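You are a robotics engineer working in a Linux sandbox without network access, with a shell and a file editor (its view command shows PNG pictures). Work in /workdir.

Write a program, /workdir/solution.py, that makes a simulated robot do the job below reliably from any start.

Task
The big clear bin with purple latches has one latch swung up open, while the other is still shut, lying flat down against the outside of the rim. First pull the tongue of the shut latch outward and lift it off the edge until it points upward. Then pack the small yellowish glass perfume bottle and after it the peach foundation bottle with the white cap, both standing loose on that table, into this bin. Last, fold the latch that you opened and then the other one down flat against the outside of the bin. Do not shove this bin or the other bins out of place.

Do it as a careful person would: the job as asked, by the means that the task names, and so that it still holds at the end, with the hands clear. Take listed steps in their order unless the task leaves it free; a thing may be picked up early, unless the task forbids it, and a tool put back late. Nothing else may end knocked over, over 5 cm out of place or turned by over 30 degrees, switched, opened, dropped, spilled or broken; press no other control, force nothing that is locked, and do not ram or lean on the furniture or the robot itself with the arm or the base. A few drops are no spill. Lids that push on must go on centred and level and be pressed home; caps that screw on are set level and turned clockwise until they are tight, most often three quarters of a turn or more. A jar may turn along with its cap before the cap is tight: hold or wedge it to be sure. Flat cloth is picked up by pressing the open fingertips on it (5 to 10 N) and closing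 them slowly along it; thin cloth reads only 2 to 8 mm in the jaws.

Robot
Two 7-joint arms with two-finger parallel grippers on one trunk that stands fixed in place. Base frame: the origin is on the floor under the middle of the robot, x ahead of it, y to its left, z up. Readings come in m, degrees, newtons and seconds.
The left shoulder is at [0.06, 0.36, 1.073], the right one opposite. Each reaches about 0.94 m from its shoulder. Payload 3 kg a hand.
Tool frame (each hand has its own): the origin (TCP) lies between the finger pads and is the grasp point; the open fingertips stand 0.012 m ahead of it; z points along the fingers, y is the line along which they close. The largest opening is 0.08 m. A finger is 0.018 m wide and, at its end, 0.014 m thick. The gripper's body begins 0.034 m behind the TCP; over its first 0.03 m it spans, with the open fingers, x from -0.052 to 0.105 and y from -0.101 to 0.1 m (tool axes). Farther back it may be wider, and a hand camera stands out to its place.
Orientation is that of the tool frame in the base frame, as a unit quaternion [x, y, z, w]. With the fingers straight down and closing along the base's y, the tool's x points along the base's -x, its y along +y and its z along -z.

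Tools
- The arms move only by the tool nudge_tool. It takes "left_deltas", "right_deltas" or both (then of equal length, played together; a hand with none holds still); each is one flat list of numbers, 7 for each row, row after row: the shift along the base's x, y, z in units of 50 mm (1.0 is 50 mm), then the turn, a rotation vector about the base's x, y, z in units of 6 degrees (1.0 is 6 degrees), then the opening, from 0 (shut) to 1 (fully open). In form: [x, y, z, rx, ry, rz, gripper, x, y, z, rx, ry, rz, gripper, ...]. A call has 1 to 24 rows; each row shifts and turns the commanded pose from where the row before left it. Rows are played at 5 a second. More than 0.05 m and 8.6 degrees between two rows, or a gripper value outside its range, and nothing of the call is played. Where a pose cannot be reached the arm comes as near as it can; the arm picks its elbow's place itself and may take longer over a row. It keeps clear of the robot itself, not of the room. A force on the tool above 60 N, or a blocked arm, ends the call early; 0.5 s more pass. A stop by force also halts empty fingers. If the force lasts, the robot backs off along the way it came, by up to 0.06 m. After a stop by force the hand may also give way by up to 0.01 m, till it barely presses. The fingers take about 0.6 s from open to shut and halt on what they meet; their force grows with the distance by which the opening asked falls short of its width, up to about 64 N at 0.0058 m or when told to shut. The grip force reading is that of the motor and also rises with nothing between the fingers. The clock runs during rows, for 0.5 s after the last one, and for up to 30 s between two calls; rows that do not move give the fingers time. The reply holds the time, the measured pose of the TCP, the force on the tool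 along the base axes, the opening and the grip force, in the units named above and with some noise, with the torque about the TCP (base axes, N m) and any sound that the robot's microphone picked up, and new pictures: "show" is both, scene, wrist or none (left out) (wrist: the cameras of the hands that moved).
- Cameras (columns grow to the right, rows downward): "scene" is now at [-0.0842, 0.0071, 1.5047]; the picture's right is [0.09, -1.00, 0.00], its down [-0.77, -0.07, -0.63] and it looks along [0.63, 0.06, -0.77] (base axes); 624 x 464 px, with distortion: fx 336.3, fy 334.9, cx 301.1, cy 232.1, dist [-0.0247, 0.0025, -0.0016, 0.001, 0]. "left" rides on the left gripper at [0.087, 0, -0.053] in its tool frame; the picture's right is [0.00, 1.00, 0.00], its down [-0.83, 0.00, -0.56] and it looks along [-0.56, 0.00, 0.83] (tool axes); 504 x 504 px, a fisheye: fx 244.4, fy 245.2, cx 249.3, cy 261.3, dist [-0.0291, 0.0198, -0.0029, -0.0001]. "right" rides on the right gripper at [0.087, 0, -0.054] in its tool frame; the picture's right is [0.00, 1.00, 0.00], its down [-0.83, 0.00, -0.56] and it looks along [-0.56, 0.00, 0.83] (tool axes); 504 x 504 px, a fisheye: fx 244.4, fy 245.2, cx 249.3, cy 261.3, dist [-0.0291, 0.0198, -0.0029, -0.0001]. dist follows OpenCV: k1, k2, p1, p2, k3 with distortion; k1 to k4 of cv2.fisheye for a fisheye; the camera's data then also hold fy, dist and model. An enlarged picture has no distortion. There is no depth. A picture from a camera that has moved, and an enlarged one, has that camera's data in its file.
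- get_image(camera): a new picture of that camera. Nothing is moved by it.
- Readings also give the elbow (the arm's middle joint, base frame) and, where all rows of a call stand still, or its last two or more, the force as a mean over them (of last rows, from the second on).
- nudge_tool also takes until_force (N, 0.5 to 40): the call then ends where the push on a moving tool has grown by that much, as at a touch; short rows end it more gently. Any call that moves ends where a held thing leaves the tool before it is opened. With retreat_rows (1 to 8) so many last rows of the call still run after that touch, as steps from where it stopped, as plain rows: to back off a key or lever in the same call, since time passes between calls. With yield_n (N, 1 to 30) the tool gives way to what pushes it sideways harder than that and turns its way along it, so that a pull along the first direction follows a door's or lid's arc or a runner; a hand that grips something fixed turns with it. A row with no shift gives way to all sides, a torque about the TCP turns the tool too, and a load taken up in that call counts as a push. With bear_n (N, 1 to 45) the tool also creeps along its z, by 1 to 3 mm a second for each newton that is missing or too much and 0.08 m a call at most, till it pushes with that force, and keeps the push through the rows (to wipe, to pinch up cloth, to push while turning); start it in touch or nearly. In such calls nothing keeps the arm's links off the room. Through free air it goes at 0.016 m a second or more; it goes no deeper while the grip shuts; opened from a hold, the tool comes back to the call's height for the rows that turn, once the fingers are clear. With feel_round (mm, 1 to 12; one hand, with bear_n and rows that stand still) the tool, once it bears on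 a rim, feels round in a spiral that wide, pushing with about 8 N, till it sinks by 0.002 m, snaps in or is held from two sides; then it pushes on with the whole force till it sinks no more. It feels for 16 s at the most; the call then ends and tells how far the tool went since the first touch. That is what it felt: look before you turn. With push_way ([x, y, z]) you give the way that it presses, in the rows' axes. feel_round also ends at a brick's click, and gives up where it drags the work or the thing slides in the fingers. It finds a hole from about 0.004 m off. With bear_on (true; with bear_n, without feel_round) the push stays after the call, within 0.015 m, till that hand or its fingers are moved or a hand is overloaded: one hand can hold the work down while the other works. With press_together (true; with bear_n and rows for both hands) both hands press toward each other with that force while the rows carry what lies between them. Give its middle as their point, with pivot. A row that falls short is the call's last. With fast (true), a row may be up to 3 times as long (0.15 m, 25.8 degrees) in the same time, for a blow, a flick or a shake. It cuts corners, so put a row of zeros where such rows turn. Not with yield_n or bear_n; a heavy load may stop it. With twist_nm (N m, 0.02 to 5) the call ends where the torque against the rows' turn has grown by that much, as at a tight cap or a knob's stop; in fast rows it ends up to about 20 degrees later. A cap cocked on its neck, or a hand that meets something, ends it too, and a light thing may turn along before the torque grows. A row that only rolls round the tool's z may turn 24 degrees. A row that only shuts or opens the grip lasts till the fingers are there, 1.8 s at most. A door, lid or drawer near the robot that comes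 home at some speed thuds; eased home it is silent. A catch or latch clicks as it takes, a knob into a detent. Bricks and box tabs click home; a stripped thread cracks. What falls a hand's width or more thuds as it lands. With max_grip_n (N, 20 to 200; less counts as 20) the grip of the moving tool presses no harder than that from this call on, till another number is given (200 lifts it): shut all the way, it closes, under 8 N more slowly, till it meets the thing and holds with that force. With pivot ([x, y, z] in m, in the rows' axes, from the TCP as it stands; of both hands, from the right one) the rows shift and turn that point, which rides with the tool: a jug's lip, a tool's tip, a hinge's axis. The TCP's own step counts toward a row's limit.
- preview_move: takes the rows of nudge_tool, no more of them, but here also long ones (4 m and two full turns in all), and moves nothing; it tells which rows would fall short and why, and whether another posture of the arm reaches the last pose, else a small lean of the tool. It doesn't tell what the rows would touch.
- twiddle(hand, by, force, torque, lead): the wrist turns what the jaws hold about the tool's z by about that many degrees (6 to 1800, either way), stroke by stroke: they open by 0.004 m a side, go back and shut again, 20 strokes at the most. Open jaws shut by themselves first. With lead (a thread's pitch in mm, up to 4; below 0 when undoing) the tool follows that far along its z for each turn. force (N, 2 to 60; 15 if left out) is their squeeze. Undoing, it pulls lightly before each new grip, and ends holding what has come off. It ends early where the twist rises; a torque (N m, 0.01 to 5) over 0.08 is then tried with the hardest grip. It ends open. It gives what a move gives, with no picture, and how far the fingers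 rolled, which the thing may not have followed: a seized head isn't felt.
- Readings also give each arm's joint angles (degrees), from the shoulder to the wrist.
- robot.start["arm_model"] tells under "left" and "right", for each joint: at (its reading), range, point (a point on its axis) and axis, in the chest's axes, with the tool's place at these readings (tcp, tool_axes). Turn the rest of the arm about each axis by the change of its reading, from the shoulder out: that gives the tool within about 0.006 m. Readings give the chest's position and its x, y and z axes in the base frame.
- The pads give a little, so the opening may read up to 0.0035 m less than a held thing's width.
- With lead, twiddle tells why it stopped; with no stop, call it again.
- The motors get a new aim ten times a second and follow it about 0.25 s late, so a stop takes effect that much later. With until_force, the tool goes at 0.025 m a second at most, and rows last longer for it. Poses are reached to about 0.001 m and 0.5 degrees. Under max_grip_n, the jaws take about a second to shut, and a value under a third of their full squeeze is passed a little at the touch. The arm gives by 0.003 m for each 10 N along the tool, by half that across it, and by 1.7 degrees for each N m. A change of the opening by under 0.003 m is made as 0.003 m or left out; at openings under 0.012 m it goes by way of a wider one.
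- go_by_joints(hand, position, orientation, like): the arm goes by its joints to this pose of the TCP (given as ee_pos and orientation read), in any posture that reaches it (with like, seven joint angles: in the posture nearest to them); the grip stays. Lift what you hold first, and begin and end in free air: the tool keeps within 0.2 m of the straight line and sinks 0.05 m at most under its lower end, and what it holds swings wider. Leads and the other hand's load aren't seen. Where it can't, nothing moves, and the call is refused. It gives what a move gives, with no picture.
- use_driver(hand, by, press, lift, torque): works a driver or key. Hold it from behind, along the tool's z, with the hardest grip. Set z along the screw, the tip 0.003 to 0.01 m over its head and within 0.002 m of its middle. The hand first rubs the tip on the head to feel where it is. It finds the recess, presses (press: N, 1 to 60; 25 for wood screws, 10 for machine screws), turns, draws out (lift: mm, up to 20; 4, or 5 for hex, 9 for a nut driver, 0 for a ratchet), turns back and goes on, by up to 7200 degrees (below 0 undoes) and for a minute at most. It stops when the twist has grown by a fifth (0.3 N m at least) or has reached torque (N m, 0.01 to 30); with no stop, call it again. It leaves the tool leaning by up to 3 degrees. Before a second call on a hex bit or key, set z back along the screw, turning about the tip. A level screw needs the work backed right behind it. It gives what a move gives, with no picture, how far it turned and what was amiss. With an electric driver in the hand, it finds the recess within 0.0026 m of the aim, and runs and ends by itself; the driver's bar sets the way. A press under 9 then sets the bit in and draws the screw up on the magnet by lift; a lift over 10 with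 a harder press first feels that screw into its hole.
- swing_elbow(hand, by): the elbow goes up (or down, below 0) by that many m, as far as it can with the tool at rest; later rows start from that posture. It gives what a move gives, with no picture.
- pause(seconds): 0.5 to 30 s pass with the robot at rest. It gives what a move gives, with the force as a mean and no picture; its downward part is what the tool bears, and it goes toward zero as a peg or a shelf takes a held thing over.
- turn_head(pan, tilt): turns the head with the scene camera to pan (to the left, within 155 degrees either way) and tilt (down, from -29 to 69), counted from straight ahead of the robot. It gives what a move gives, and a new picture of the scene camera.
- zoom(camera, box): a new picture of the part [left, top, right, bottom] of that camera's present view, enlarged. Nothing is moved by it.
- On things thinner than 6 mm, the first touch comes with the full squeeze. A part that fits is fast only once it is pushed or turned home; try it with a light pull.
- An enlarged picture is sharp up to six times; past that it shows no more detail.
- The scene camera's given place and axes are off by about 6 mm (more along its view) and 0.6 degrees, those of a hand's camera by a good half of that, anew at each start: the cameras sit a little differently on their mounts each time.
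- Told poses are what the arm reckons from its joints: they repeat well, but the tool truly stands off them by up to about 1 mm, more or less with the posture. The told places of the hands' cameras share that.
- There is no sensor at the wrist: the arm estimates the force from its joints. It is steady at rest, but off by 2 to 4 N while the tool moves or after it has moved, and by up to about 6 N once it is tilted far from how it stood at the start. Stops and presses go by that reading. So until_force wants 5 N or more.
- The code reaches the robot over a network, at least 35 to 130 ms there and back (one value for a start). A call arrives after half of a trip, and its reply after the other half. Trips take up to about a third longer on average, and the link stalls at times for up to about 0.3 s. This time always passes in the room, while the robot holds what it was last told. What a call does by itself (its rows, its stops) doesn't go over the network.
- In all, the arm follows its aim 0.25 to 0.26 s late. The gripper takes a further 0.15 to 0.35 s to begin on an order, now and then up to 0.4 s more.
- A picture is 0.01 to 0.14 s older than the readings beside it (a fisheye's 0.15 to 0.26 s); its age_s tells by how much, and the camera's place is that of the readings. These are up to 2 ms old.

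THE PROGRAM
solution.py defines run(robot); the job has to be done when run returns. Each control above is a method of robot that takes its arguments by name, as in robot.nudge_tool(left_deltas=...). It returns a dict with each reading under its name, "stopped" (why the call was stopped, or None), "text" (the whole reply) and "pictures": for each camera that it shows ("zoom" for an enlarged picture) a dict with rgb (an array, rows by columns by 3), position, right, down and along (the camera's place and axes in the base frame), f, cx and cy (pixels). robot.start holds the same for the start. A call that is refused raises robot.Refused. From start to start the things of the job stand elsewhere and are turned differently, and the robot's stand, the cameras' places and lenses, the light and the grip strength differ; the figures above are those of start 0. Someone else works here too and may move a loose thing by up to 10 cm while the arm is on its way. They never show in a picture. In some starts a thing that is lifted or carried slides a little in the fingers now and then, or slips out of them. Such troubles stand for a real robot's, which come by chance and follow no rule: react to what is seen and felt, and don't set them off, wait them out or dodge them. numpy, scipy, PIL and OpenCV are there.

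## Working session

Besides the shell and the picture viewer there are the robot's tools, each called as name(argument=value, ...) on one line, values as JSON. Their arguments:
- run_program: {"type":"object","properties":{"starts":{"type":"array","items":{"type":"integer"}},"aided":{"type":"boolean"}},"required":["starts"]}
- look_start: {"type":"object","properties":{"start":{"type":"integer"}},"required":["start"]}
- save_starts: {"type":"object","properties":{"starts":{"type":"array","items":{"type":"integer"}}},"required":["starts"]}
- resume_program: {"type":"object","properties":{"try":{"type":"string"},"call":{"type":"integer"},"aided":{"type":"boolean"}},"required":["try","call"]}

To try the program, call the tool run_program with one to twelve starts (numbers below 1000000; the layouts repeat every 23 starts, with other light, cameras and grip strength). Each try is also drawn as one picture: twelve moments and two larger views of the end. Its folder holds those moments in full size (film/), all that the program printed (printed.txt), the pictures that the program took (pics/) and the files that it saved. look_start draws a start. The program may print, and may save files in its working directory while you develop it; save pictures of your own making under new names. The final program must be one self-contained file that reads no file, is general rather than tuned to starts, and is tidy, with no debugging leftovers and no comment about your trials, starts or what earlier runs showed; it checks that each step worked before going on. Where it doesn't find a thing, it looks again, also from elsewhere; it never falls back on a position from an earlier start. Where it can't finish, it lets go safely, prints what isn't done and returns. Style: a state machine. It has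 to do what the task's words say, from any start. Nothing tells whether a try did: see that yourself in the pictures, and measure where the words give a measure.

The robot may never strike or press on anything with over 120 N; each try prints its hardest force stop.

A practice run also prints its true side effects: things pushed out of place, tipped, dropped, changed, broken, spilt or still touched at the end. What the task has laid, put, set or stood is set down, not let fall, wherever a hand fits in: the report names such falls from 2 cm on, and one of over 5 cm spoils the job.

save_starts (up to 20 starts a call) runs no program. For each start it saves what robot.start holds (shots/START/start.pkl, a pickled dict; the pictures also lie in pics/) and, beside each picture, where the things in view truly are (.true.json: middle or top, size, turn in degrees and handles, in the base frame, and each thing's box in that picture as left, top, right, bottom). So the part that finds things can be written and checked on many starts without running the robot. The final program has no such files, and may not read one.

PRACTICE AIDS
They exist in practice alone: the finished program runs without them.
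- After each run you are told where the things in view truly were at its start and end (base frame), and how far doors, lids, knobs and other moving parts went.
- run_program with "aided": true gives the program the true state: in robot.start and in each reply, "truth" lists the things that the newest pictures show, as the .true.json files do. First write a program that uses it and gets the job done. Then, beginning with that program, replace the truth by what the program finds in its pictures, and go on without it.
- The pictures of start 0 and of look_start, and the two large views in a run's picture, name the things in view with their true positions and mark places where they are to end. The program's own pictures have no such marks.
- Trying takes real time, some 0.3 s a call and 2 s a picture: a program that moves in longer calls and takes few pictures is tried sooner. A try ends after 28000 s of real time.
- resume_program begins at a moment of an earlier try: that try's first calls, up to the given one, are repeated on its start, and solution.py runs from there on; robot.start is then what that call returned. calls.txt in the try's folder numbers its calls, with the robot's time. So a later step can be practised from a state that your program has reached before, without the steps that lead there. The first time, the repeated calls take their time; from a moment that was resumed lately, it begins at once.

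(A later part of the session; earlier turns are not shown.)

```bash
cd /workdir && ls && wc -l src/*.py dbg.py && cat src/j_job.py
```

```text
brief.py
col.py
collect.py
crop.py
d_load.py
d_log.py
dbg.py
dev.py
drop.py
dropin.py
e1.py
e10.py
e11.py
e12.py
e13.py
e14.py
e15.py
e2.py
e3.py
e4.py
e5.py
e6.py
e7.py
e8.py
e9.py
ed.py
ev.py
g.py
hz.py
lib.py
mont.py
only_latch.py
ortho.py
pics
pur.py
runs
shots
solution.py
src
src_v1
src_v2
src_v3
src_v4
start0
t13.py
t_bot.py
t_c2.py
t_c3.py
t_col.py
t_fit.py
t_fit2.py
t_kit.py
t_lat.py
t_lat2.py
t_mc.py
t_ov.py
t_pair.py
t_plan.py
t_reach.py
t_ref.py
t_show.py
tr.py
tr2.py
v
wall.py
  101 src/a_base.py
   90 src/b_picture.py
  163 src/c_latch.py
  250 src/d_table.py
   69 src/e_bin.py
  132 src/g_arm.py
  216 src/h_plan.py
  544 src/j_job.py
   72 dbg.py
 1637 total


# ---------------------------------------------------------------- the job

class State(Enum):
    FIND_BIN = auto()
    PULL_TONGUE = auto()
    LIFT_TONGUE = auto()
    FIND_CARTONS = auto()
    SURVEY_TABLE = auto()
    PICK = auto()
    RAKE = auto()
    SET_ASIDE = auto()
    STOW = auto()
    CHECK_PACKED = auto()
    FOLD_LATCH = auto()
    DONE = auto()
    GIVEN_UP = auto()


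AFTER_TROUBLE = {
    State.FIND_BIN: State.FIND_BIN,
    State.PULL_TONGUE: State.FIND_BIN,
    State.LIFT_TONGUE: State.FIND_BIN,
    State.FIND_CARTONS: State.FIND_BIN,
    State.SURVEY_TABLE: State.SURVEY_TABLE,
    State.PICK: State.SURVEY_TABLE,
    State.RAKE: State.SURVEY_TABLE,
    State.SET_ASIDE: State.SURVEY_TABLE,
    State.STOW: State.FIND_BIN,
    State.CHECK_PACKED: State.SURVEY_TABLE,
    State.FOLD_LATCH: State.FIND_BIN,
}
MOST_TROUBLES = {State.PICK: 12, State.RAKE: 6, State.SET_ASIDE: 10, State.STOW: 10}   # else 3
MOST_STATES = 160

# Views of a latch: dip and swing.
CALIBRATION_VIEWS = (90, 40), (85, 10), (60, -10), (55, 30), (30, 20), (30, -25)
QUICK_VIEWS = (90, 40), (75, 20), (65, -5)

# A latch's angles.
SHUT_ANGLE = 5
CAUGHT_ANGLE = 12
OPEN_ANGLE = 168

# Where the end of the outer finger's pad goes: mm outward and upward from the hinge.
# To hook the tongue, each with the hand's dip:
HOOK_IN = (14, -41, 55), (-13, -41, 55), (-13, -38.5, 66)
# To lift it, each under the angle that it brings the tongue to:
SWEEP_UP = {-90: (-10, -41), 15: (-9.5, -35), 30: (-2.5, -33), 57: (4, -27), 90: (8, -17), 120: (7, -8),
            144: (8, 8), 165: (5, 14), 180: (0, 17)}
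SWEEP_DIP = 55
# To fold it:
SWEEP_DOWN = (-24, 10), (-2, 10), (6, 6), (12, 2), (14, -5), (12.5, -10), (11, -15), (10, -26)
FOLD_OPENING = 0.034

# Heights of the empty hand over the table.
TRAVEL_HEIGHT = 0.30
HOVER_HEIGHT = 0.24

SURE = 0.33              # least score at which a bottle counts as seen


class Job:
    def __init__(self, robot):
        self.robot = robot
        self.arms = [Arm(robot, side) for side in ('left', 'right')]
        self.bin = None
        self.table = None
        self.bin_spots = []
        self.loose = {}          # bottles by kind
        self.packed = {}
        self.unseen_in_bin = {}  # bottles that left the fingers over the bin and have not been seen since
        self.blocked = []        # poses at which a hand met something on its way to a bottle
        self.doubted = []        # places at which a glance did not find a bottle again
        self.move = None         # of the bottle in the hand
        self.opened = False
        self.folded = 0
        self.troubles = Counter()

    # ------------------------------------------------------------ the state machine

    def run(self):
        state = State.FIND_BIN
        for _ in range(MOST_STATES):
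            if state in (State.DONE, State.GIVEN_UP):
                break
            try:
                state = getattr(self, state.name.lower())()
            except Exception as trouble:
                print(f'{state.name}: {trouble}')
                self.troubles[state] += 1
                self.make_safe()
                state = AFTER_TROUBLE[state] if self.troubles[state] < MOST_TROUBLES.get(state, 3) else State.GIVEN_UP
        self.withdraw()
        print('Done.' if state is State.DONE else 'Not done: ' + '; '.join(self.left_to_do()) + '.')

    def left_to_do(self):
        return (([] if self.opened else ['open the shut latch'])
                + [f'pack the {kind.name}' for kind in self.to_pack()]
                + ['fold the latch that was shut', 'fold the other latch'][self.folded:])

    def to_pack(self):
        return [kind for kind in (PERFUME, FOUNDATION) if kind not in self.packed]

    def next_step(self):
        if not self.to_pack():
            return State.FOLD_LATCH if self.folded < 2 else State.DONE
        angle = self.bin.latch(0).angle
        if self.opened and angle > OPEN_ANGLE:
            return State.FIND_CARTONS
        return State.PULL_TONGUE if angle < CAUGHT_ANGLE else State.LIFT_TONGUE

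    def make_safe(self):
        """Set a bottle that is still held down on the nearest free place of the table."""
        if self.move is None:
            return
        grip = self.move.grip
        arm, planner = grip.arm, self.planner(grip.kind)
        spots = sorted(planner.free_spots(), key=lambda spot: np.linalg.norm(spot - arm.aim[0]))
        targets = (target for spot in spots for target, _ in planner.set_downs(grip, spot))
        try:
            self.set_down(next(targets, self.move.grasp))
        except (Trouble, self.robot.Refused) as trouble:
            print(f'setting the bottle down: {trouble}')
        if self.move:
            arm.follow([lifted(arm.aim, -0.35)], step=0.005, until_force=6)
            self.let_go()

    def withdraw(self):
        self.make_safe()
        for arm in self.arms:
            try:
                self.park(arm)
            except (Trouble, self.robot.Refused) as trouble:
                print(f'withdrawing: {trouble}')

    # ------------------------------------------------------------ getting about and looking

    def over_table(self, height):
        return self.bin.centre[2] + height

    def travel_height(self):
        return self.over_table(TRAVEL_HEIGHT) if self.bin else min(arm.rest[0][2] for arm in self.arms) - 0.15

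    def park(self, arm):
        if np.linalg.norm(arm.aim[0] - arm.rest[0]) > 0.05:
            arm.go(*arm.route(arm.rest, self.travel_height()))

    def use(self, arm):
        """Get the other arm out of this one's way."""
        for other in self.arms:
            if other is not arm:
                self.park(other)
        return arm

    def best_arm(self, pose):
        return self.use(max(self.arms, key=lambda arm: arm.spare_reach(pose)))

    def pictures_from(self, arm, poses):
        """Pictures from those of the poses that the arm gets to."""
        pictures = []
        for pose in poses:
            way = [pose] if pictures else arm.route(pose, self.travel_height())
            if arm.can_follow(way):
                arm.go(way[0], step=0.03)
                arm.opening = MAX_OPENING
                arm.arrive(*way)
                pictures.append(arm.look())
        return pictures

    def look_at(self, arm, target, distance, slope, swings):
        pictures = self.pictures_from(arm, [arm.view_of(target, distance, slope, swing) for swing in swings])
        if len(pictures) < 2:
            raise Trouble(f'the {arm.side} hand gets no view of {np.round(target, 2)}')
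        return [self.table.view(picture) for picture in pictures]

    def measure(self, arm, latch):
        """Look at a latch closely. A hand's first look also calibrates its camera."""
        calibrate = arm.mount is None
        views = CALIBRATION_VIEWS if calibrate else QUICK_VIEWS
        pictures = self.pictures_from(arm, [arm.leaned(latch.view(*view), latch.hinge) for view in views])
        mount = np.zeros(6) if calibrate else arm.mount
        latch, arm.mount = measure_latch(pictures, latch, 0.008 if self.bin else 0.2, mount, calibrate)
        return latch

    def remeasure(self, arm, index):
        self.bin.latches[index] = self.measure(arm, self.bin.latch(index))
        return self.bin.latch(index)

    def planner(self, kind):
        others = [bottle for bottle in (*self.loose.values(), *self.packed.values()) if bottle.kind is not kind]
        return Planner(self.arms, self.bin, self.table, self.bin_spots, others, self.blocked)

    # ------------------------------------------------------------ finding things

    def spot_latches(self):
        """Rough places of the two latches, from the pictures at the start or else from new ones."""
        first_time = self.bin is None and not self.troubles[State.FIND_BIN]
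        pair = first_time and find_latch_pair([Picture(data) for data in self.robot.start['pictures'].values()])
        if pair:
            return pair
        for arm in self.arms:
            self.park(arm)
        pictures = [arm.look() for arm in self.arms]
        for pan in (0, -30, 30, -60, 60):
            pictures.append(Picture(self.robot.turn_head(pan=pan, tilt=45)['pictures']['scene']))
            pair = pan > 0 and find_latch_pair(pictures)
            if pair:
                return pair
        raise Trouble('no bin with two purple latches is in view')

    def find_bin(self):
        pair = sorted(self.spot_latches(), key=lambda point: -point[1])
        latches = []
        for point, opposite in (pair, pair[::-1]):
            if self.bin:
                point = level(point) + self.over_table(HINGE_HEIGHT) * UP
            guess = Latch(point, unit(level(point - opposite)), 0.0)
            latches.append(self.measure(self.best_arm(guess.view(45, 0)), guess))
        latches = min(([first, second] for first in latches[0].readings() for second in latches[1].readings()),
                      key=lambda both: abs(both[0].hinge[2] - both[1].hinge[2]) > 0.008)
        apart = latches[1].hinge - latches[0].hinge
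        if abs(np.linalg.norm(apart) - HINGE_SPAN) > 0.012 or abs(apart[2]) > 0.008:
            raise Trouble('the purple things are not the latches of the big bin')
        if self.bin is None:
            latches.sort(key=lambda latch: latch.angle)
        else:
            latches.sort(key=lambda latch: -latch.out @ self.bin.latches[0].out)
        self.bin = Bin(latches)
        self.table = self.table or TableMap(self.bin.centre - 0.42 * self.bin.axes[:, 1])
        return self.next_step()

    def find_cartons(self):
        """Look for level places in the bin. Those seen before still count if a bottle now hides them."""
        latch = self.bin.latch(0)
        over = self.bin.centre + (RIM_HEIGHT + 0.1) * UP
        arm = self.best_arm((over, hand_down(latch.ahead)))
        for shifts in ((-0.06, 0.06), (-0.1, 0, 0.1)):
            poses = [arm.drawn_in((over + shift * latch.out, hand_down(latch.ahead))) for shift in shifts]
            pictures = self.pictures_from(arm, poses)
            spots = find_cartons(pictures, self.bin.centre, self.bin.axes) if len(pictures) > 1 else []
            if len(spots) >= len(self.bin_spots):
                self.bin_spots = spots
            if len(self.bin_spots) > 2:
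                break
        if not self.bin_spots:
            raise Trouble('no level place for the bottles is seen in the bin')
        return State.CHECK_PACKED if self.to_pack()[0] in self.unseen_in_bin else State.SURVEY_TABLE

    def survey_table(self):
        """Find the loose bottles and the bare table: beside the shut latch first, then all round the bin."""
        self.loose = {}
        latch = self.bin.latch(0)
        everywhere = grid(self.table.around, 0.9, 0.005).reshape(-1, 3)
        everywhere = everywhere[cdist(everywhere, [arm.shoulder for arm in self.arms]).min(1) < 1.0]
        for out, ahead in ((0.27, 0), (0.1, -0.15), (0.5, -0.15), (0.75, 0), (-0.19, -0.3), (-0.55, 0)):
            target = latch.at(out, -HINGE_HEIGHT) + ahead * latch.ahead
            try:
                arm = self.best_arm((target + 0.2 * latch.out, hand_down(latch.ahead)))
                views = self.look_at(arm, target, 0.55, 36, (-30, 0, 30))
            except Trouble:
                continue
            for view in views:
                self.table.add(view)
            on_table = (self.table.at(self.table.room(), everywhere) > -0.08) & ~self.bin.covers(everywhere, -0.015)
            for kind in self.to_pack():
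                if kind not in self.loose and on_table.any():
                    bottle, sure = find_bottle(views, kind, everywhere[on_table])
                    if sure > SURE:
                        self.loose[kind] = bottle
                        self.unseen_in_bin.pop(kind, None)
            if len(self.loose) == len(self.to_pack()):
                break
        kind = self.to_pack()[0]
        if kind in self.loose:
            return State.PICK
        if not self.is_in_bin(kind):
            if kind not in self.unseen_in_bin:
                raise Trouble(f'the {kind.name} is nowhere in view')
            print(f'The {kind.name} left the fingers over the bin and is not on the table, but is not seen clearly.')
            self.packed[kind] = self.unseen_in_bin[kind]
        return self.next_step()

    def is_in_bin(self, kind):
        """Look into the bin for a bottle, and note it as packed if it is there."""
        near = np.mean([self.bin.centre, *self.bin_spots], axis=0)
        arm = self.best_arm((near, hand_down(self.bin.axes[:, 0])))
        places = grid(self.bin.centre, 0.23, 0.005).reshape(-1, 3)
        places = places[self.bin.covers(places, -0.02)]
        heights = self.bin_spots[0][2] - self.bin.centre[2], 0.005, 0.035, 0.075
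        for distance, slope in ((0.3, 32), (0.33, 15)):
            views = self.look_at(arm, level(near) + self.over_table(0.08) * UP, distance, slope, (-35, 0, 35))
            bottle, sure = max((find_bottle(views, kind, places + height * UP, on_table=False) for height in heights),
                               key=lambda found: found[1])
            if sure > SURE:
                self.packed[kind] = bottle
                return True
        return False

    # ------------------------------------------------------------ the latches

    def opening_arm(self):
        return self.best_arm(self.bin.latch(0).view(45, 0))

    def come_down_to(self, arm, pose):
        """Bring the hand down beside a latch, feeling for anything in the way."""
        above = raised(pose, self.over_table(HOVER_HEIGHT))
        arm.opening = MAX_OPENING
        arm.arrive(*arm.route(above, above[0][2]))
        arm.arrive(pose, step=0.005, until_force=12)

    def pull_tongue(self):
        """Lever the tongue out of its catch, the way a bottle opener works.

        The back of the outer pad hooks the tongue's end, and the hand tilts till its palm bears on the hinge.
        So the catch's force stays within the hand, and the bin is not dragged along when the hand rolls outward.
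        """
        arm = self.opening_arm()
        latch = self.remeasure(arm, 0)
        for tilt in (12, 13, 14):
            outside, behind, hooked = (latch.finger_at(*step) for step in HOOK_IN)
            clamped = swung(hooked, latch.tongue(TONGUE_LENGTH), np.cross(hooked[1][:, 2], latch.ahead), tilt)
            pulled, eased = (swung(pose, latch.hinge, np.cross(latch.out, UP), 20) for pose in (clamped, hooked))
            self.come_down_to(arm, outside)
            try:
                arm.go(behind, hooked, step=0.004, swing=3, settle=1)
                arm.go(clamped, swing=1, settle=2)
                arm.go(pulled, eased, swing=2)
            finally:
                arm.follow([latch.finger_at(-6, *HOOK_IN[0][1:]), outside], step=0.004, swing=3)
            latch = self.remeasure(arm, 0)
            if latch.angle >= CAUGHT_ANGLE:
                return State.LIFT_TONGUE
        raise Trouble('the tongue does not come out of its catch')

    def lift_tongue(self):
        """Swing the loose tongue up with one finger."""
        arm = self.opening_arm()
        latch = self.bin.latch(0)
        for _ in range(3):
            first = max(angle for angle in SWEEP_UP if angle < latch.angle - 20)
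            path = [latch.finger_at(*point, SWEEP_DIP) for angle, point in SWEEP_UP.items() if angle >= first]
            self.come_down_to(arm, shifted(path[0], 0.035 * latch.out))
            arm.go(*path, step=0.004, settle=1)
            arm.go(shifted(arm.aim, 0.03 * latch.out), step=0.01)
            latch = self.remeasure(arm, 0)
            if latch.angle > OPEN_ANGLE:
                self.opened = True
                return self.next_step()
        raise Trouble(f'the latch only opened to {latch.angle:.0f} degrees')

    def fold_latch(self):
        index = self.folded
        latch = self.bin.latch(index)
        arm = self.best_arm((latch.hinge, latch.hand(90)))
        latch = self.remeasure(arm, index)
        for attempt in range(3):
            if latch.angle < SHUT_ANGLE:
                break
            self.fold_down(arm, latch, grip=45 if attempt == 0 else 64)
            latch = self.remeasure(arm, index)
        if latch.angle >= SHUT_ANGLE:
            raise Trouble(f'the latch still stands off by {latch.angle:.0f} degrees')
        self.folded += 1
        return self.next_step()

    def fold_down(self, arm, latch, grip):
        """Push the tongue out and down with one finger, then squeeze it home against the wall."""
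        for along in (0, 0.015, 0.03):
            at = replace(latch, hinge=latch.hinge - along * latch.ahead)
            above = at.finger_at(SWEEP_DOWN[0][0], 45, 90, FOLD_OPENING)
            path = [at.finger_at(*point, 90, FOLD_OPENING) for point in SWEEP_DOWN]
            if arm.reaches(above, *path, raised(path[-1], above[0][2])):
                break
        arm.opening = FOLD_OPENING
        arm.arrive(*arm.route(above, above[0][2]))
        arm.arrive(path[0], step=0.012)
        arm.go(*path[1:], step=0.004, settle=1)
        for opening in (0.027, 0.021, 0):
            arm.jaws(opening, max_grip_n=grip)
        arm.jaws(FOLD_OPENING)
        arm.go(raised(arm.aim, above[0][2]), step=0.02)

    # ------------------------------------------------------------ the bottles

    def pick(self):
        """Take the next bottle; or the other one, to set it aside, if it may be what is in the way."""
        kind = self.to_pack()[0]
        bottle = self.look_closely(kind)
        move = self.choose_move(bottle, pack=True)
        for other in list(self.loose.values()):
            if move is None and other.kind is not kind and np.linalg.norm(other.middle - bottle.middle) < 0.15:
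                bottle = self.look_closely(other.kind)
                move = self.choose_move(bottle, pack=False)
        if move is None:
            if self.loose[kind].standing:
                raise Trouble(f'no hand has a way to take the {kind.name}')
            return State.RAKE

        arm = self.use(move.grip.arm)
        arm.opening = BOTTLE_OPENING
        self.approach(arm, lifted(move.grasp, APPROACH))
        self.confirm_place(arm, bottle)
        self.feel_to(arm, move.grasp)
        arm.jaws(0, max_grip_n=35)
        self.move = move
        self.carry([lifted(arm.aim, 0.02)], step=0.008)
        return State.STOW if self.bin.covers(move.result.middle) else State.SET_ASIDE

    def look_closely(self, kind):
        near = level(self.loose[kind].middle) + self.over_table(0) * UP
        arm = self.best_arm((near + 0.2 * self.bin.latch(0).out, hand_down(self.bin.axes[:, 0])))
        for distance, slope, swings in ((0.31, 38, (-35, 0, 35)), (0.34, 25, (50, 15, -15, -50))):
            views = self.look_at(arm, near + 0.04 * UP, distance, slope, swings)
            for view in views:
                self.table.add(view)
            bottle, sure = find_bottle(views, kind, grid(near, 0.15, 0.005).reshape(-1, 3))
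            if sure > SURE:
                self.loose[kind] = bottle
                return bottle
        raise Trouble(f'the {kind.name} is not where it was seen')

    def choose_move(self, bottle, pack):
        """The best move that the robot says it can make, or None."""
        planner = self.planner(bottle.kind)
        for move in islice(planner.moves(bottle, pack), 90):
            arm = self.use(move.grip.arm)
            way = [*self.way_to(arm, lifted(move.grasp, APPROACH)), move.grasp]
            if arm.can_follow(way):
                if arm.can_follow([*way, *planner.carry(move.grip, move.grasp, move.target), move.target]):
                    return move
        return None

    def way_to(self, arm, pose):
        return arm.route(pose, self.over_table(HOVER_HEIGHT + 0.02))

    def approach(self, arm, pose):
        arm.go(*self.way_to(arm, pose)[:-1])
        self.feel_to(arm, pose, step=0.025)

    def feel_to(self, arm, pose, step=0.005):
        if not arm.follow([pose], step=step, settle=2, until_force=9):
            self.blocked.append(arm.pose)
            raise arm.stoppage()

    def rake(self):
        """Draw a lying bottle that no hand can take out into the open."""
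        kind = self.to_pack()[0]
        bottle = self.loose[kind]
        for stroke in self.planner(kind).strokes(bottle)[:30]:
            arm, end = self.use(stroke.arm), shifted(stroke.start, STROKE * stroke.back)
            if arm.can_follow([*self.way_to(arm, stroke.entry), stroke.start, end]):
                break
        else:
            raise Trouble(f'no hand gets at the {kind.name}')
        arm.opening = 0.0
        self.approach(arm, stroke.entry)
        arm.follow([raised(stroke.start, stroke.entry[0][2])], step=0.004, until_force=6)
        if not arm.follow([lifted(arm.aim, stroke.start[0][2] - arm.aim[0][2])], step=0.003, until_force=5):
            arm.follow([lifted(arm.aim, -0.002)])
        arm.follow([shifted(arm.aim, STROKE * stroke.back)], step=0.004, until_force=25)
        arm.go(lifted(arm.aim, 0.04), step=0.015)
        if np.linalg.norm(self.look_closely(kind).middle - bottle.middle) < 0.003:
            self.blocked.append(stroke.entry)
            raise Trouble(f'the {kind.name} does not come along')
        return State.PICK

    def confirm_place(self, arm, bottle):
        """Glance at the bottle from over it; not twice, if a closer look has shown it to be where it was."""
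        if any(np.linalg.norm(bottle.middle - place) < 0.006 for place in self.doubted):
            return
        view = self.table.view(arm.look())
        near = grid(level(bottle.middle) + self.over_table(0) * UP, 0.045, 0.003).reshape(-1, 3)
        seen, sure = find_bottle([view], bottle.kind, near, standing=[bottle.standing])
        if sure < 0.15 or np.linalg.norm(np.cross(seen.middle - bottle.middle, bottle.axis)) > 0.01:
            self.doubted.append(bottle.middle)
            raise Trouble(f'the {bottle.kind.name} seems to have moved')

    def check_held(self):
        """Tell by the jaws whether the bottle is still in them, once they have had the time to close."""
        grip = self.move.grip
        arm, kind = grip.arm, grip.kind
        if 'left the tool' in (arm.reply['stopped'] or ''):
            arm.jaws(0)
        if abs(arm.width - 2 * kind.radius) > 0.012:
            self.let_go()
            raise Trouble(f'the {kind.name} is not in the fingers')

    def carry(self, poses, step=0.025, **options):
        arm = self.move.grip.arm
        self.check_held()
        arrived = arm.follow(poses, step=step, swing=6, settle=2, **options)
        arm.aim, stoppage = arm.pose, arm.stoppage()
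        self.check_held()
        if not arrived:
            raise stoppage

    def set_down(self, pose):
        """Carry the held bottle to a pose and lower it till it rests, which takes two touches at one height."""
        grip = self.move.grip
        arm, last = grip.arm, np.inf
        *across, above = self.planner(grip.kind).carry(grip, arm.aim, pose)
        self.carry(across)
        self.carry([above], until_force=15)
        for _ in range(5):
            touched = not arm.follow([lifted(pose, -0.02)], step=0.003, until_force=5)
            self.check_held()
            if not touched:
                raise Trouble('there is nothing under the bottle')
            if last - arm.pose[0][2] < 0.002:
                break
            last = arm.pose[0][2]
        if last > pose[0][2] + SLIDE:
            raise Trouble('something is in the way of the bottle')
        self.let_go()

    def let_go(self):
        move, self.move = self.move, None
        arm, kind = move.grip.arm, move.grip.kind
        if self.bin.covers(arm.pose[0], 0.02):
            self.unseen_in_bin[kind] = Bottle(kind, level(arm.pose[0]) + self.bin_spots[0][2] * UP, UP)
        arm.jaws(arm.width + 0.008)
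        arm.jaws(BOTTLE_OPENING)
        arm.follow([arm.drawn_in(lifted(arm.aim, 0.04))], step=0.015)

    def set_aside(self):
        bottle = self.move.result
        self.set_down(self.move.target)
        self.loose[bottle.kind] = bottle
        return State.PICK

    def stow(self):
        kind = self.move.grip.kind
        self.set_down(self.move.target)
        del self.loose[kind]
        return State.CHECK_PACKED

    def check_packed(self):
        return self.next_step() if self.is_in_bin(self.to_pack()[0]) else State.SURVEY_TABLE


def run(robot):
    Job(robot).run()
```

```bash
cd /workdir && cat runs/033_start2301/trace.txt | cut -c1-220 | tail -120
```

```text
== find_bin t=0
   latch 6 [0.693 0.445 0.926] 180.0 []
   latch 6 [0.721 0.071 0.925] 0.5 []
== pull_tongue t=48
   latch 3 [0.72  0.071 0.925] -0.3 []
    right True [0.719 0.115 0.914] to [0.719 0.116 0.914] lean 26 w 80.0 [-0.4 -0.6  1. ] tq 0.76 g 0 None 
   latch 3 [0.72  0.076 0.926] 29.2 []
== lift_tongue t=89
   latch 3 [0.721 0.077 0.925] 181.0 []
== find_cartons t=114
   cartons [([0.733, 0.316, 0.8  ]), ([0.66 , 0.321, 0.8  ]), ([0.715, 0.352, 0.8  ]), ([0.645, 0.358, 0.8  ])]
== survey_table t=127
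   find perf 3 (1, ([0.635, 0.014, 0.793])) 0.66 []
   find foun 3 (1, ([ 0.598, -0.311,  0.807])) 0.80 []
== pick t=142
   find perf 3 (1, ([0.638, 0.014, 0.793])) 0.74 []
    left True [0.638 0.014 0.863] to [0.638 0.014 0.863] lean 12 w 60.0 [ 1.2  3.  -1. ] tq 0.33 g 0 None 
   find perf 1 (1, ([0.639, 0.016, 0.793])) 0.72 []
    left True [0.639 0.014 0.814] to [0.638 0.014 0.813] lean 12 w 60.0 [0.3 0.6 0.5] tq 0.15 g 0 None 
    left True [0.639 0.014 0.814] to [0.638 0.014 0.813] lean 12 w 34.6 [0.4 0.7 0.6] tq 0.15 g 20 None 
== stow t=178
    left False [0.733 0.316 0.866] to [0.733 0.316 0.845] lean 12 w 34.6 [1.2 1.6 0. ] tq 0.30 g 20 stopped in row 19 (left hand): touch; the commanded pose now lies on the row's line, as far along as the tool got 
    left False [0.733 0.316 0.866] to [0.733 0.316 0.845] lean 12 w 34.6 [0.  1.3 0.5] tq 0.16 g 20 stopped in row 3 (left hand): touch; the commanded pose now lies on the row's line, as far along as the tool got 
== check_packed t=200
   find perf 3 (1, ([0.733, 0.312, 0.845])) 0.50 []
   find perf 3 (0, ([0.792, 0.337, 0.772])) 0.19 []
   find perf 3 (1, ([0.745, 0.311, 0.828])) 0.29 []
   find perf 3 (1, ([0.718, 0.318, 0.868])) 0.24 []
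== find_cartons t=211
   cartons [([0.733, 0.314, 0.803]), ([0.66 , 0.321, 0.803]), ([0.645, 0.358, 0.803]), ([0.716, 0.35 , 0.803])]
== survey_table t=218
   find foun 3 (1, ([ 0.598, -0.311,  0.807])) 0.80 []
== pick t=234
   find foun 3 (1, ([ 0.598, -0.31 ,  0.807])) 0.83 []
    left True [ 0.6   -0.31   0.897] to [ 0.598 -0.31   0.898] lean 24 w 59.5 [-0.2  0.3  1.2] tq 0.20 g 0 None 
   find foun 1 (1, ([ 0.598, -0.31 ,  0.807])) 0.69 []
    left True [ 0.6   -0.31   0.848] to [ 0.598 -0.31   0.848] lean 24 w 59.5 [1.4 1.8 1.4] tq 0.27 g 0 None 
    left True [ 0.599 -0.31   0.847] to [ 0.598 -0.31   0.848] lean 24 w 35.7 [-0.3  0.7  0.3] tq 0.11 g 20 None 
== stow t=268
    left False [0.659 0.321 0.899] to [0.66  0.321 0.883] lean 24 w 35.7 [0.7 1.1 1.5] tq 0.11 g 20 stopped in row 21 (left hand): touch; the commanded pose now lies on the row's line, as far along as the tool got 
    left False [0.659 0.321 0.899] to [0.66  0.321 0.883] lean 24 w 35.7 [1.2 1.2 0.7] tq 0.25 g 20 stopped in row 3 (left hand): touch; the commanded pose now lies on the row's line, as far along as the tool got 
== check_packed t=294
   find foun 3 (1, ([0.655, 0.323, 0.862])) 0.22 []
   find foun 3 (1, ([0.673, 0.332, 0.812])) 0.17 []
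   find foun 3 (1, ([0.66 , 0.319, 0.842])) 0.25 []
   find foun 3 (1, ([0.652, 0.327, 0.882])) 0.19 []
   find foun 3 (1, ([0.654, 0.317, 0.862])) 0.29 []
   find foun 3 (1, ([0.656, 0.309, 0.812])) 0.28 []
   find foun 3 (1, ([0.655, 0.313, 0.842])) 0.29 []
   find foun 3 (1, ([0.653, 0.323, 0.882])) 0.27 []
== survey_table t=320
   find foun 3 (1, ([ 0.703, -0.784,  0.807])) 0.10 []
   find foun 3 (1, ([0.7  , 0.441, 0.807])) 0.12 []
   find foun 3 (1, ([ 0.707, -1.013,  0.807])) 0.12 []
   find foun 3 (0, ([ 0.717, -0.805,  0.766])) 0.17 []
    cannot left [0.189 0.317 1.152] [np.float64(0.447)]
   find foun 2 (1, ([ 0.834, -0.409,  0.807])) 0.04 []
   find foun 3 (1, ([0.508, 0.612, 0.807])) 0.07 []
   find foun 3 (1, ([0.658, 0.32 , 0.862])) 0.30 []
   find foun 3 (1, ([0.763, 0.292, 0.812])) 0.11 []
   find foun 3 (1, ([0.658, 0.319, 0.842])) 0.29 []
   find foun 3 (1, ([0.66 , 0.32 , 0.882])) 0.23 []
   find foun 3 (1, ([0.655, 0.32 , 0.862])) 0.26 []
   find foun 3 (1, ([0.657, 0.311, 0.812])) 0.26 []
   find foun 3 (1, ([0.656, 0.317, 0.842])) 0.26 []
   find foun 3 (1, ([0.654, 0.323, 0.882])) 0.26 []
The foundation bottle left the fingers over the bin and is not on the table, but is not seen clearly.
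== fold_latch t=413
   latch 3 [0.721 0.076 0.925] 180.4 []
    left True [0.72  0.083 0.911] to [0.72  0.083 0.911] lean 0 w 26.9 [ 0.3  1.  -1.1] tq 0.14 g 0 None 
    left True [0.72  0.082 0.911] to [0.72  0.083 0.911] lean 0 w 21.4 [ 2.1 -1.9 -0.5] tq 0.21 g 2 None 
    left True [0.72  0.082 0.911] to [0.72  0.083 0.911] lean 0 w 19.5 [ 2.1 -2.  -0.5] tq 0.21 g 20 None 
   latch 3 [0.721 0.077 0.925] 11.0 []
    left True [0.721 0.083 0.911] to [0.72  0.084 0.911] lean 0 w 27.0 [0.5 2.3 0.4] tq 0.32 g 0 None 
    left True [0.72  0.083 0.911] to [0.72  0.084 0.911] lean 0 w 21.8 [ 0.5 -1.   0.7] tq 0.24 g 2 None 
    left True [0.72  0.083 0.911] to [0.72  0.084 0.911] lean 0 w 19.5 [ 0.6 -0.6 -0.1] tq 0.23 g 20 None 
   latch 3 [0.721 0.077 0.924] 10.5 []
    left True [0.721 0.084 0.91 ] to [0.72  0.084 0.91 ] lean 0 w 27.4 [0.2 3.  0.1] tq 0.33 g 0 None 
    left True [0.721 0.083 0.91 ] to [0.72  0.084 0.91 ] lean 0 w 22.1 [ 0.7  0.1 -1. ] tq 0.38 g 1 None 
    left True [0.72  0.084 0.91 ] to [0.72  0.084 0.91 ] lean 1 w 19.4 [ 0.3 -1.9  0. ] tq 0.25 g 20 None 
   latch 3 [0.72  0.077 0.926] 11.7 []
FOLD_LATCH: the latch still stands off by 12 degrees
== find_bin t=503
   latch 3 [0.692 0.453 0.925] 179.7 []
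   latch 3 [0.72  0.079 0.925] 11.4 []
== fold_latch t=539
   latch 3 [0.721 0.078 0.925] 11.2 []
    left True [0.72  0.084 0.911] to [0.72  0.085 0.911] lean 0 w 27.0 [0.3 1.9 1.1] tq 0.34 g 0 None 
    left True [0.72  0.083 0.911] to [0.72  0.085 0.911] lean 0 w 21.4 [0.2 0.7 1.1] tq 0.40 g 0 None 
    left True [0.72  0.084 0.91 ] to [0.72  0.085 0.911] lean 0 w 19.7 [-0.8  2.3 -0.2] tq 0.29 g 20 None 
   latch 3 [0.72  0.088 0.924] 112.8 []
    left True [0.719 0.095 0.91 ] to [0.719 0.095 0.91 ] lean 0 w 27.2 [ 1.6  1.5 -0.1] tq 0.45 g 0 None 
    left True [0.719 0.094 0.909] to [0.719 0.095 0.91 ] lean 0 w 21.8 [ 0.7  1.1 -0.8] tq 0.55 g 2 None 
    left True [0.719 0.095 0.909] to [0.719 0.095 0.91 ] lean 0 w 19.5 [1.  1.4 1.7] tq 0.63 g 20 None 
   latch 3 [0.719 0.09  0.924] 10.6 []
    left True [0.719 0.096 0.91 ] to [0.719 0.096 0.91 ] lean 0 w 26.6 [ 0.2  1.6 -0.4] tq 0.22 g 0 None 
    left True [0.718 0.095 0.91 ] to [0.719 0.096 0.91 ] lean 0 w 21.1 [-2.1  0.1  0.1] tq 0.13 g 1 None 
    left True [0.719 0.096 0.91 ] to [0.719 0.096 0.91 ] lean 0 w 19.7 [-1.9  1.4 -0.1] tq 0.18 g 17 None 
   latch 3 [0.719 0.09  0.925] 11.1 []
FOLD_LATCH: the latch still stands off by 11 degrees
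== find_bin t=637
   latch 3 [0.691 0.465 0.925] 179.5 []
   latch 3 [0.72  0.091 0.925] 11.4 []
== fold_latch t=673
   latch 3 [0.72  0.09  0.924] 11.1 []
    left True [0.719 0.096 0.91 ] to [0.719 0.097 0.91 ] lean 0 w 27.4 [ 0.1  4.  -0.1] tq 0.51 g 0 None 
    left True [0.719 0.096 0.91 ] to [0.719 0.097 0.91 ] lean 0 w 21.8 [0.9 2.6 0.6] tq 0.58 g 1 None 
    left True [0.719 0.096 0.91 ] to [0.719 0.097 0.91 ] lean 0 w 19.5 [0.4 5.4 0.8] tq 0.56 g 20 None 
   latch 3 [0.719 0.09  0.925] 11.3 []
    left True [0.719 0.097 0.911] to [0.719 0.097 0.911] lean 0 w 26.9 [-0.3  2.5  1.6] tq 0.32 g 0 None 
    left True [0.719 0.096 0.911] to [0.719 0.097 0.911] lean 1 w 21.4 [1.1 0.4 0.9] tq 0.41 g 1 None 
    left True [0.719 0.097 0.911] to [0.719 0.097 0.911] lean 0 w 19.4 [0.3 2.  1. ] tq 0.21 g 20 None 
   latch 3 [0.72  0.091 0.925] 10.8 []
    left True [0.72  0.097 0.91 ] to [0.719 0.098 0.911] lean 0 w 26.9 [-1.5  1.1  0.9] tq 0.28 g 0 None 
    left True [0.719 0.096 0.911] to [0.719 0.098 0.911] lean 0 w 21.4 [-0.5 -0.9  0.7] tq 0.28 g 1 None 
    left True [0.719 0.097 0.91 ] to [0.719 0.098 0.911] lean 0 w 19.5 [0.4 1.8 0.7] tq 0.27 g 20 None 
   latch 3 [0.719 0.091 0.925] 11.5 []
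FOLD_LATCH: the latch still stands off by 12 degrees
Not done: fold the latch that was shut; fold the other latch.
```

```bash
cd /workdir && cat src/a_base.py src/g_arm.py dbg.py; cat runs/033_start2320/trace.txt | cut -c1-200 | sed -n '/fold_latch/,$p'
```

```text
"""Open the bin's shut latch, pack two bottles into the bin, fold both latches down."""
from collections import Counter
from dataclasses import dataclass, replace
from enum import Enum, auto
from itertools import islice, product

import cv2
import numpy as np
from scipy.optimize import least_squares
from scipy.spatial.distance import cdist
from scipy.spatial.transform import Rotation

UP = np.array([0.0, 0.0, 1.0])
MM = 0.001

# The bin and its latches.
HINGE_SPAN = 0.376       # from one hinge to the other
HINGE_HEIGHT = 0.177     # over the table
RIM_HEIGHT = 0.180
RIM_WIDTH = 0.014        # from the hinge to the rim's inner edge
RIM_OVERHANG = 0.035     # over the foot of the wall, at most
BIN_HALF = np.array([0.1285, 0.185])
LATCH_HALF_WIDTH = 0.045
TONGUE_LENGTH = 0.0223
TONGUE_RADIUS = 0.00185
BARREL_RADIUS = 0.00285
CARTON_HALF = np.array([0.0675, 0.026])
CLUTTER_HEIGHT = 0.13    # of the other bins with what is in them
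CLUTTER_FLARE = 0.04     # how far their rims may stand out over what looks like bare table

# The hand.
MAX_OPENING = 0.08
BOTTLE_OPENING = 0.06    # around a bottle
FINGERTIP = 0.012        # ahead of the TCP


class Trouble(Exception):
    """A step did not work out."""


# ---------------------------------------------------------------- geometry

def unit(v):
    v = np.asarray(v, float)
    return v / np.linalg.norm(v, axis=-1, keepdims=True)


def turn(axis, degrees):
    return Rotation.from_rotvec(unit(axis) * degrees, degrees=True).as_matrix()


def level(v):
    return np.asarray(v, float) * [1, 1, 0]


def heading(degrees):
    angle = np.radians(degrees)
    return np.stack([np.cos(angle), np.sin(angle), 0 * angle], -1)


def bearing(v):
    return float(np.degrees(np.arctan2(v[1], v[0])))


def hand_down(ahead, lean=0.0):
    """Tool axes with the fingers down and the camera looking toward `ahead`; `lean` points them that way."""
    x = -unit(level(ahead))
    y = np.cross(-UP, x)
    return turn(y, -lean) @ np.column_stack([x, y, -UP])


def swung(pose, about, axis, degrees):
    """The pose, turned about an axis through a point."""
    spin = turn(axis, degrees)
    return about + spin @ (pose[0] - about), spin @ pose[1]


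def raised(pose, height):
    """The pose, moved up to a height if it is under it."""
    place, axes = pose
    return place + max(height - place[2], 0) * UP, axes


def shifted(pose, by):
    return pose[0] + by, pose[1]


def lifted(pose, by):
    return shifted(pose, by * UP)


def spin_between(first, last):
    """The rotation vector, in degrees, from one pose to another."""
    return Rotation.from_matrix(last[1] @ first[1].T).as_rotvec(degrees=True)


def poses_between(first, last, count):
    spin = spin_between(first, last)
    return [(first[0] + share * (last[0] - first[0]),
             Rotation.from_rotvec(share * spin, degrees=True).as_matrix() @ first[1])
            for share in np.linspace(0, 1, count)]


# ---------------------------------------------------------------- moving an arm

class Arm:
    """One arm. A pose is a pair: the TCP's place and the tool's axes as the columns of a matrix."""

    ROWS_PER_CALL = 24
    REACH_MARGIN = 0.018

    def __init__(self, robot, side):
        self.robot, self.side = robot, side
        self.mount = None
        self.read(robot.start)
        self.aim = self.pose
        self.opening = min(self.width, MAX_OPENING)
        self.camera = (robot.start['pictures'][side]['position'] - self.pose[0]) @ self.pose[1]

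        model = robot.start['arm_model'][side]
        joints, finger_axis = np.array(model['point']), np.array(model['tool_axes'][2])
        self.shoulder = robot.start['chest position'] + joints[0] @ np.array(robot.start['chest axes'])
        self.length = np.linalg.norm(joints[3] - joints[0]) + np.linalg.norm(joints[5] - joints[3])
        wrist_to_tcp = np.array(model['tcp']) - joints[5]
        self.wrist_back = wrist_to_tcp @ finger_axis
        self.wrist_aside = np.linalg.norm(np.cross(wrist_to_tcp, finger_axis))
        self.rest = self.shoulder + [0.24, 0.26 * np.sign(self.shoulder[1]), 0.15], hand_down([1, 0, 0])

    def read(self, reply):
        self.reply = reply
        self.pose = (np.array(reply[f'{self.side}_ee_pos'], float),
                     Rotation.from_quat(reply[f'{self.side}_orientation']).as_matrix())
        self.width = reply[f'{self.side}_width']

    def toward(self, point, swing=0.0):
        """The level direction from the shoulder to a point, turned by some degrees."""
        return heading(bearing(point - self.shoulder) + swing)

    def spare_reach(self, pose):
        """How far the arm is from being stretched at a pose."""
        place, axes = pose
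        flange = (place - self.wrist_back * axes[:, 2] - self.shoulder) @ axes
        return self.length - np.hypot(flange[2], np.hypot(*flange[:2]) - self.wrist_aside)

    def reaches(self, *poses):
        return all(self.spare_reach(pose) >= self.REACH_MARGIN for pose in poses)

    def leaned(self, pose, about, most=40):
        """The pose, swung about a point toward the shoulder as far as it takes to reach it."""
        axis = np.cross(pose[1][:, 2], about - self.shoulder)
        poses = [swung(pose, about, axis, degrees) for degrees in range(0, most + 1, 5)]
        return next((pose for pose in poses if self.spare_reach(pose) > 0.025), poses[-1])

    def drawn_in(self, pose):
        """The pose, shifted toward the shoulder as far as it takes to reach it."""
        place, axes = pose
        for _ in range(4):
            place = place - max(self.REACH_MARGIN + 0.001 - self.spare_reach((place, axes)), 0) * self.toward(place)
        return place, axes

    def view_of(self, target, distance, slope, swing):
        """A pose whose camera sees a target along a line `slope` degrees off the vertical."""
        ahead = self.toward(target, swing)
        axes = hand_down(ahead, max(slope - 28, 0))
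        eye = target + distance * (np.cos(np.radians(slope)) * UP - np.sin(np.radians(slope)) * ahead)
        return self.drawn_in((eye - axes @ self.camera, axes))

    def swing_of(self, pose):
        """How far a pose turns the hand from looking away from the shoulder, within what the wrist allows."""
        place, axes = pose
        return (bearing(-axes[:, 0]) - bearing(place - self.shoulder) + 115) % 360 - 115

    def route(self, pose, height, start=None):
        """Poses that lead up to a height, across, and down to a pose, without winding up the wrist."""
        ends = raised(start or self.aim, height), raised(pose, height)
        first, last = (self.drawn_in(self.leaned(end, end[0], 20)) for end in ends)
        swings = self.swing_of(first), self.swing_of(last)
        if np.ptp(swings) < 100:
            return [first, last, pose]
        midway = (first[0] + last[0]) / 2
        return [first, self.drawn_in((midway, hand_down(self.toward(midway, np.mean(swings))))), last, pose]

    def rows(self, poses, step, swing):
        rows = []
        for before, after in zip([self.aim, *poses], poses):
            shift, spin = after[0] - before[0], spin_between(before, after)
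            count = int(np.ceil(max(np.linalg.norm(shift) / step, np.linalg.norm(spin) / swing, 1e-6)))
            rows += [[*shift / count / 0.05, *spin / count / 6, self.opening / MAX_OPENING]] * count
        return rows

    def deltas(self, rows):
        return {f'{self.side}_deltas': [float(value) for row in rows for value in row]}

    def can_follow(self, poses):
        if not self.reaches(*poses):
            return False
        try:
            reply = self.robot.preview_move(**self.deltas(self.rows(poses, 0.25, 60)))
        except self.robot.Refused:
            return False
        return 'fall short' not in reply['text']

    def follow(self, poses, step=0.04, swing=8.0, settle=0, **options):
        """Go through the poses. False if the move was stopped or fell short."""
        rows = self.rows(poses, step, swing) + [[0] * 6 + [self.opening / MAX_OPENING]] * settle
        for first in range(0, len(rows), self.ROWS_PER_CALL):
            self.read(self.robot.nudge_tool(**self.deltas(rows[first:first + self.ROWS_PER_CALL]), **options))
            if self.reply['stopped'] or 'out of reach' in self.reply['text']:
                self.aim = self.pose
                return False
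        self.aim = poses[-1]
        return True

    def go(self, *poses, **options):
        """Go through poses where nothing should stop the hand."""
        if not self.follow(poses, **options):
            raise self.stoppage()

    def stoppage(self):
        return Trouble(f'the {self.side} hand did not get through: {self.reply["stopped"] or "out of reach"}')

    def arrive(self, *poses, **options):
        """Go through poses in free air, and count further moves from where the hand is measured to be."""
        self.go(*poses, settle=2, **options)
        self.aim = self.pose

    def jaws(self, opening, **options):
        self.opening = float(np.clip(opening, 0, MAX_OPENING))
        self.follow([self.aim], settle=2, **options)

    def look(self):
        data = self.robot.get_image(camera=self.side)['pictures'][self.side]
        return Picture(data) if self.mount is None else Picture(data, self.mount)


# ---- development tracing
import pickle, time as _time
np.set_printoptions(precision=3, suppress=True, linewidth=200)
_LOG = []; _STATES = []
def _trace():
    def wrap(name):
        f = getattr(Job, name)
        def g(self, *a, **k):
            print('==', name, 't=%.0f' % max(m.reply['t'] for m in self.arms))
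            if name in ('pick', 'set_aside', 'stow', 'rake'):
                _STATES.append((name, [(l.hinge, l.out, l.angle) for l in self.bin.latches], self.table.around, self.table.bare.copy(), self.bin_spots,
                                {k.name: (b.base, b.axis) for k, b in self.loose.items()}, {k.name: (b.base, b.axis) for k, b in self.packed.items()}))
            return f(self, *a, **k)
        setattr(Job, name, g)
    for s in State:
        if hasattr(Job, s.name.lower()): wrap(s.name.lower())
    fb = find_bottle
    def find_bottle_(views, kind, places, on_table=True, standing=(True, False)):
        b, sure = fb(views, kind, places, on_table, standing)
        print('   find', kind.name[:4], len(views), None if b is None else (int(b.standing), b.middle), '%.2f' % sure, [((b.middle - t['centre']) * 1000).round(0) for t in views[-1].picture.data[0]['truth'] if kind.name in t['name'] and b is not None])
        _LOG.append(('find', kind.name, [v.picture.data for v in views], places[[0, -1]], on_table, None if b is None else (b.base, b.axis), sure, views[0].known))
        return b, sure
    globals()['find_bottle'] = find_bottle_
    pi = Picture.__init__
    def pinit(self, data, mount=np.zeros(6)):
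        pi(self, data, mount); self.data = ({k: v for k, v in data.items() if k != 'rgb'}, mount, cv2.imencode('.png', data['rgb'])[1])
    Picture.__init__ = pinit
    ti = TableView.__init__
    def tinit(self, picture, points):
        ti(self, picture, points); self.known = points[::3].astype(np.float32)
    TableView.__init__ = tinit
    def look_(self):
        r = self.robot.get_image(camera=self.side); data = dict(r['pictures'][self.side])
        data['truth'] = [t for t in r.get('truth', []) if 'bottle' in t['name'] or 'latch' in t['name'] or 'cream' in t['name']]
        data['pose'] = self.pose
        return Picture(data) if self.mount is None else Picture(data, self.mount)
    Arm.look = look_
    ml = measure_latch
    def ml_(pictures, *a):
        L, m = ml(pictures, *a); print('   latch', len(pictures), L.hinge, '%.1f' % L.angle, [(((L.hinge - t['pivot']) * 1000).round(1), t['now']) for t in pictures[-1].data[0]['truth'] if 'pivot' in t and np.linalg.norm(L.hinge - t['pivot']) < 0.1]); return L, m
    globals()['measure_latch'] = ml_
    fc = find_cartons
    def fc_(*a):
        r = fc(*a); print('   cartons', r); return r
    globals()['find_cartons'] = fc_
    fo = Arm.follow
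    def fo_(self, poses, **k):
        r = fo(self, poses, **k)
        if not r or 'max_grip_n' in k or k.get('until_force',99)<11 or k.get('swing')==1 or 'ound' in self.reply['text']:
            t = self.reply['text']
            print('   ', self.side, r, self.pose[0], 'to', poses[-1][0], 'lean %.0f' % np.degrees(np.arccos(np.clip(-self.pose[1][2, 2], -1, 1))), 'w %.1f' % (self.width * 1000), np.array(self.reply[self.side + '_force']), 'tq %.2f g %.0f' % (np.linalg.norm(self.reply[self.side + '_ft_torque']), self.reply[self.side + '_grip_force']), str(self.reply['stopped']).replace('the force on the tool changed by as much as was asked', 'touch')[:130], t[t.find('ound') - 1:][:50].split('\n')[0] if 'ound' in t else '')
        return r
    Arm.follow = fo_
    cf = Arm.can_follow
    def cf_(self, poses):
        r = cf(self, poses)
        if not r: print('    cannot', self.side, poses[-1][0], [round(self.spare_reach(p), 3) for p in poses])
        return r
    Arm.can_follow = cf_
_trace()
import builtins
_OUT = []
def print(*a):
    line = ' '.join(map(str, a)).replace('array', '')
    _OUT.append(line)
    if not line.startswith((' ', '==')): builtins.print(line)
def run(robot):
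    try: Job(robot).run()
    finally:
        pickle.dump(({k: v if k != 'pictures' else {c: {'position': p['position']} for c, p in v.items()} for k, v in robot.start.items()}, _STATES), open('states.pkl', 'wb')); pickle.dump(_LOG, open('log.pkl', 'wb')); open('trace.txt', 'w').write('\n'.join(_OUT) + '\n')
== fold_latch t=415
   latch 3 [ 0.687 -0.039  0.922] 181.4 []
    right True [ 0.688 -0.033  0.908] to [ 0.687 -0.032  0.908] lean 0 w 27.0 [ 1.9 -0.5  1.6] tq 0.29 g 0 None 
    right True [ 0.688 -0.034  0.907] to [ 0.687 -0.032  0.908] lean 0 w 21.3 [ 1.3 -2.2  0.3] tq 0.34 g 1 None 
    right True [ 0.688 -0.033  0.908] to [ 0.687 -0.032  0.908] lean 0 w 16.3 [ 0.8 -0.8  0.2] tq 0.27 g 39 None 
   latch 3 [ 0.687 -0.039  0.922] 0.7 []
== fold_latch t=461
   latch 3 [0.715 0.335 0.921] 179.7 []
    left True [0.714 0.329 0.908] to [0.714 0.328 0.907] lean 0 w 27.0 [ 1.1 -0.1 -0.2] tq 0.38 g 0 None 
    left True [0.714 0.329 0.908] to [0.714 0.328 0.907] lean 0 w 21.3 [ 1.3  2.  -0.5] tq 0.41 g 1 None 
    left True [0.714 0.328 0.908] to [0.714 0.328 0.907] lean 0 w 16.1 [ 0.7 -3.4 -0.5] tq 0.28 g 40 None 
   latch 3 [0.715 0.334 0.922] -0.3 []
Done.
```

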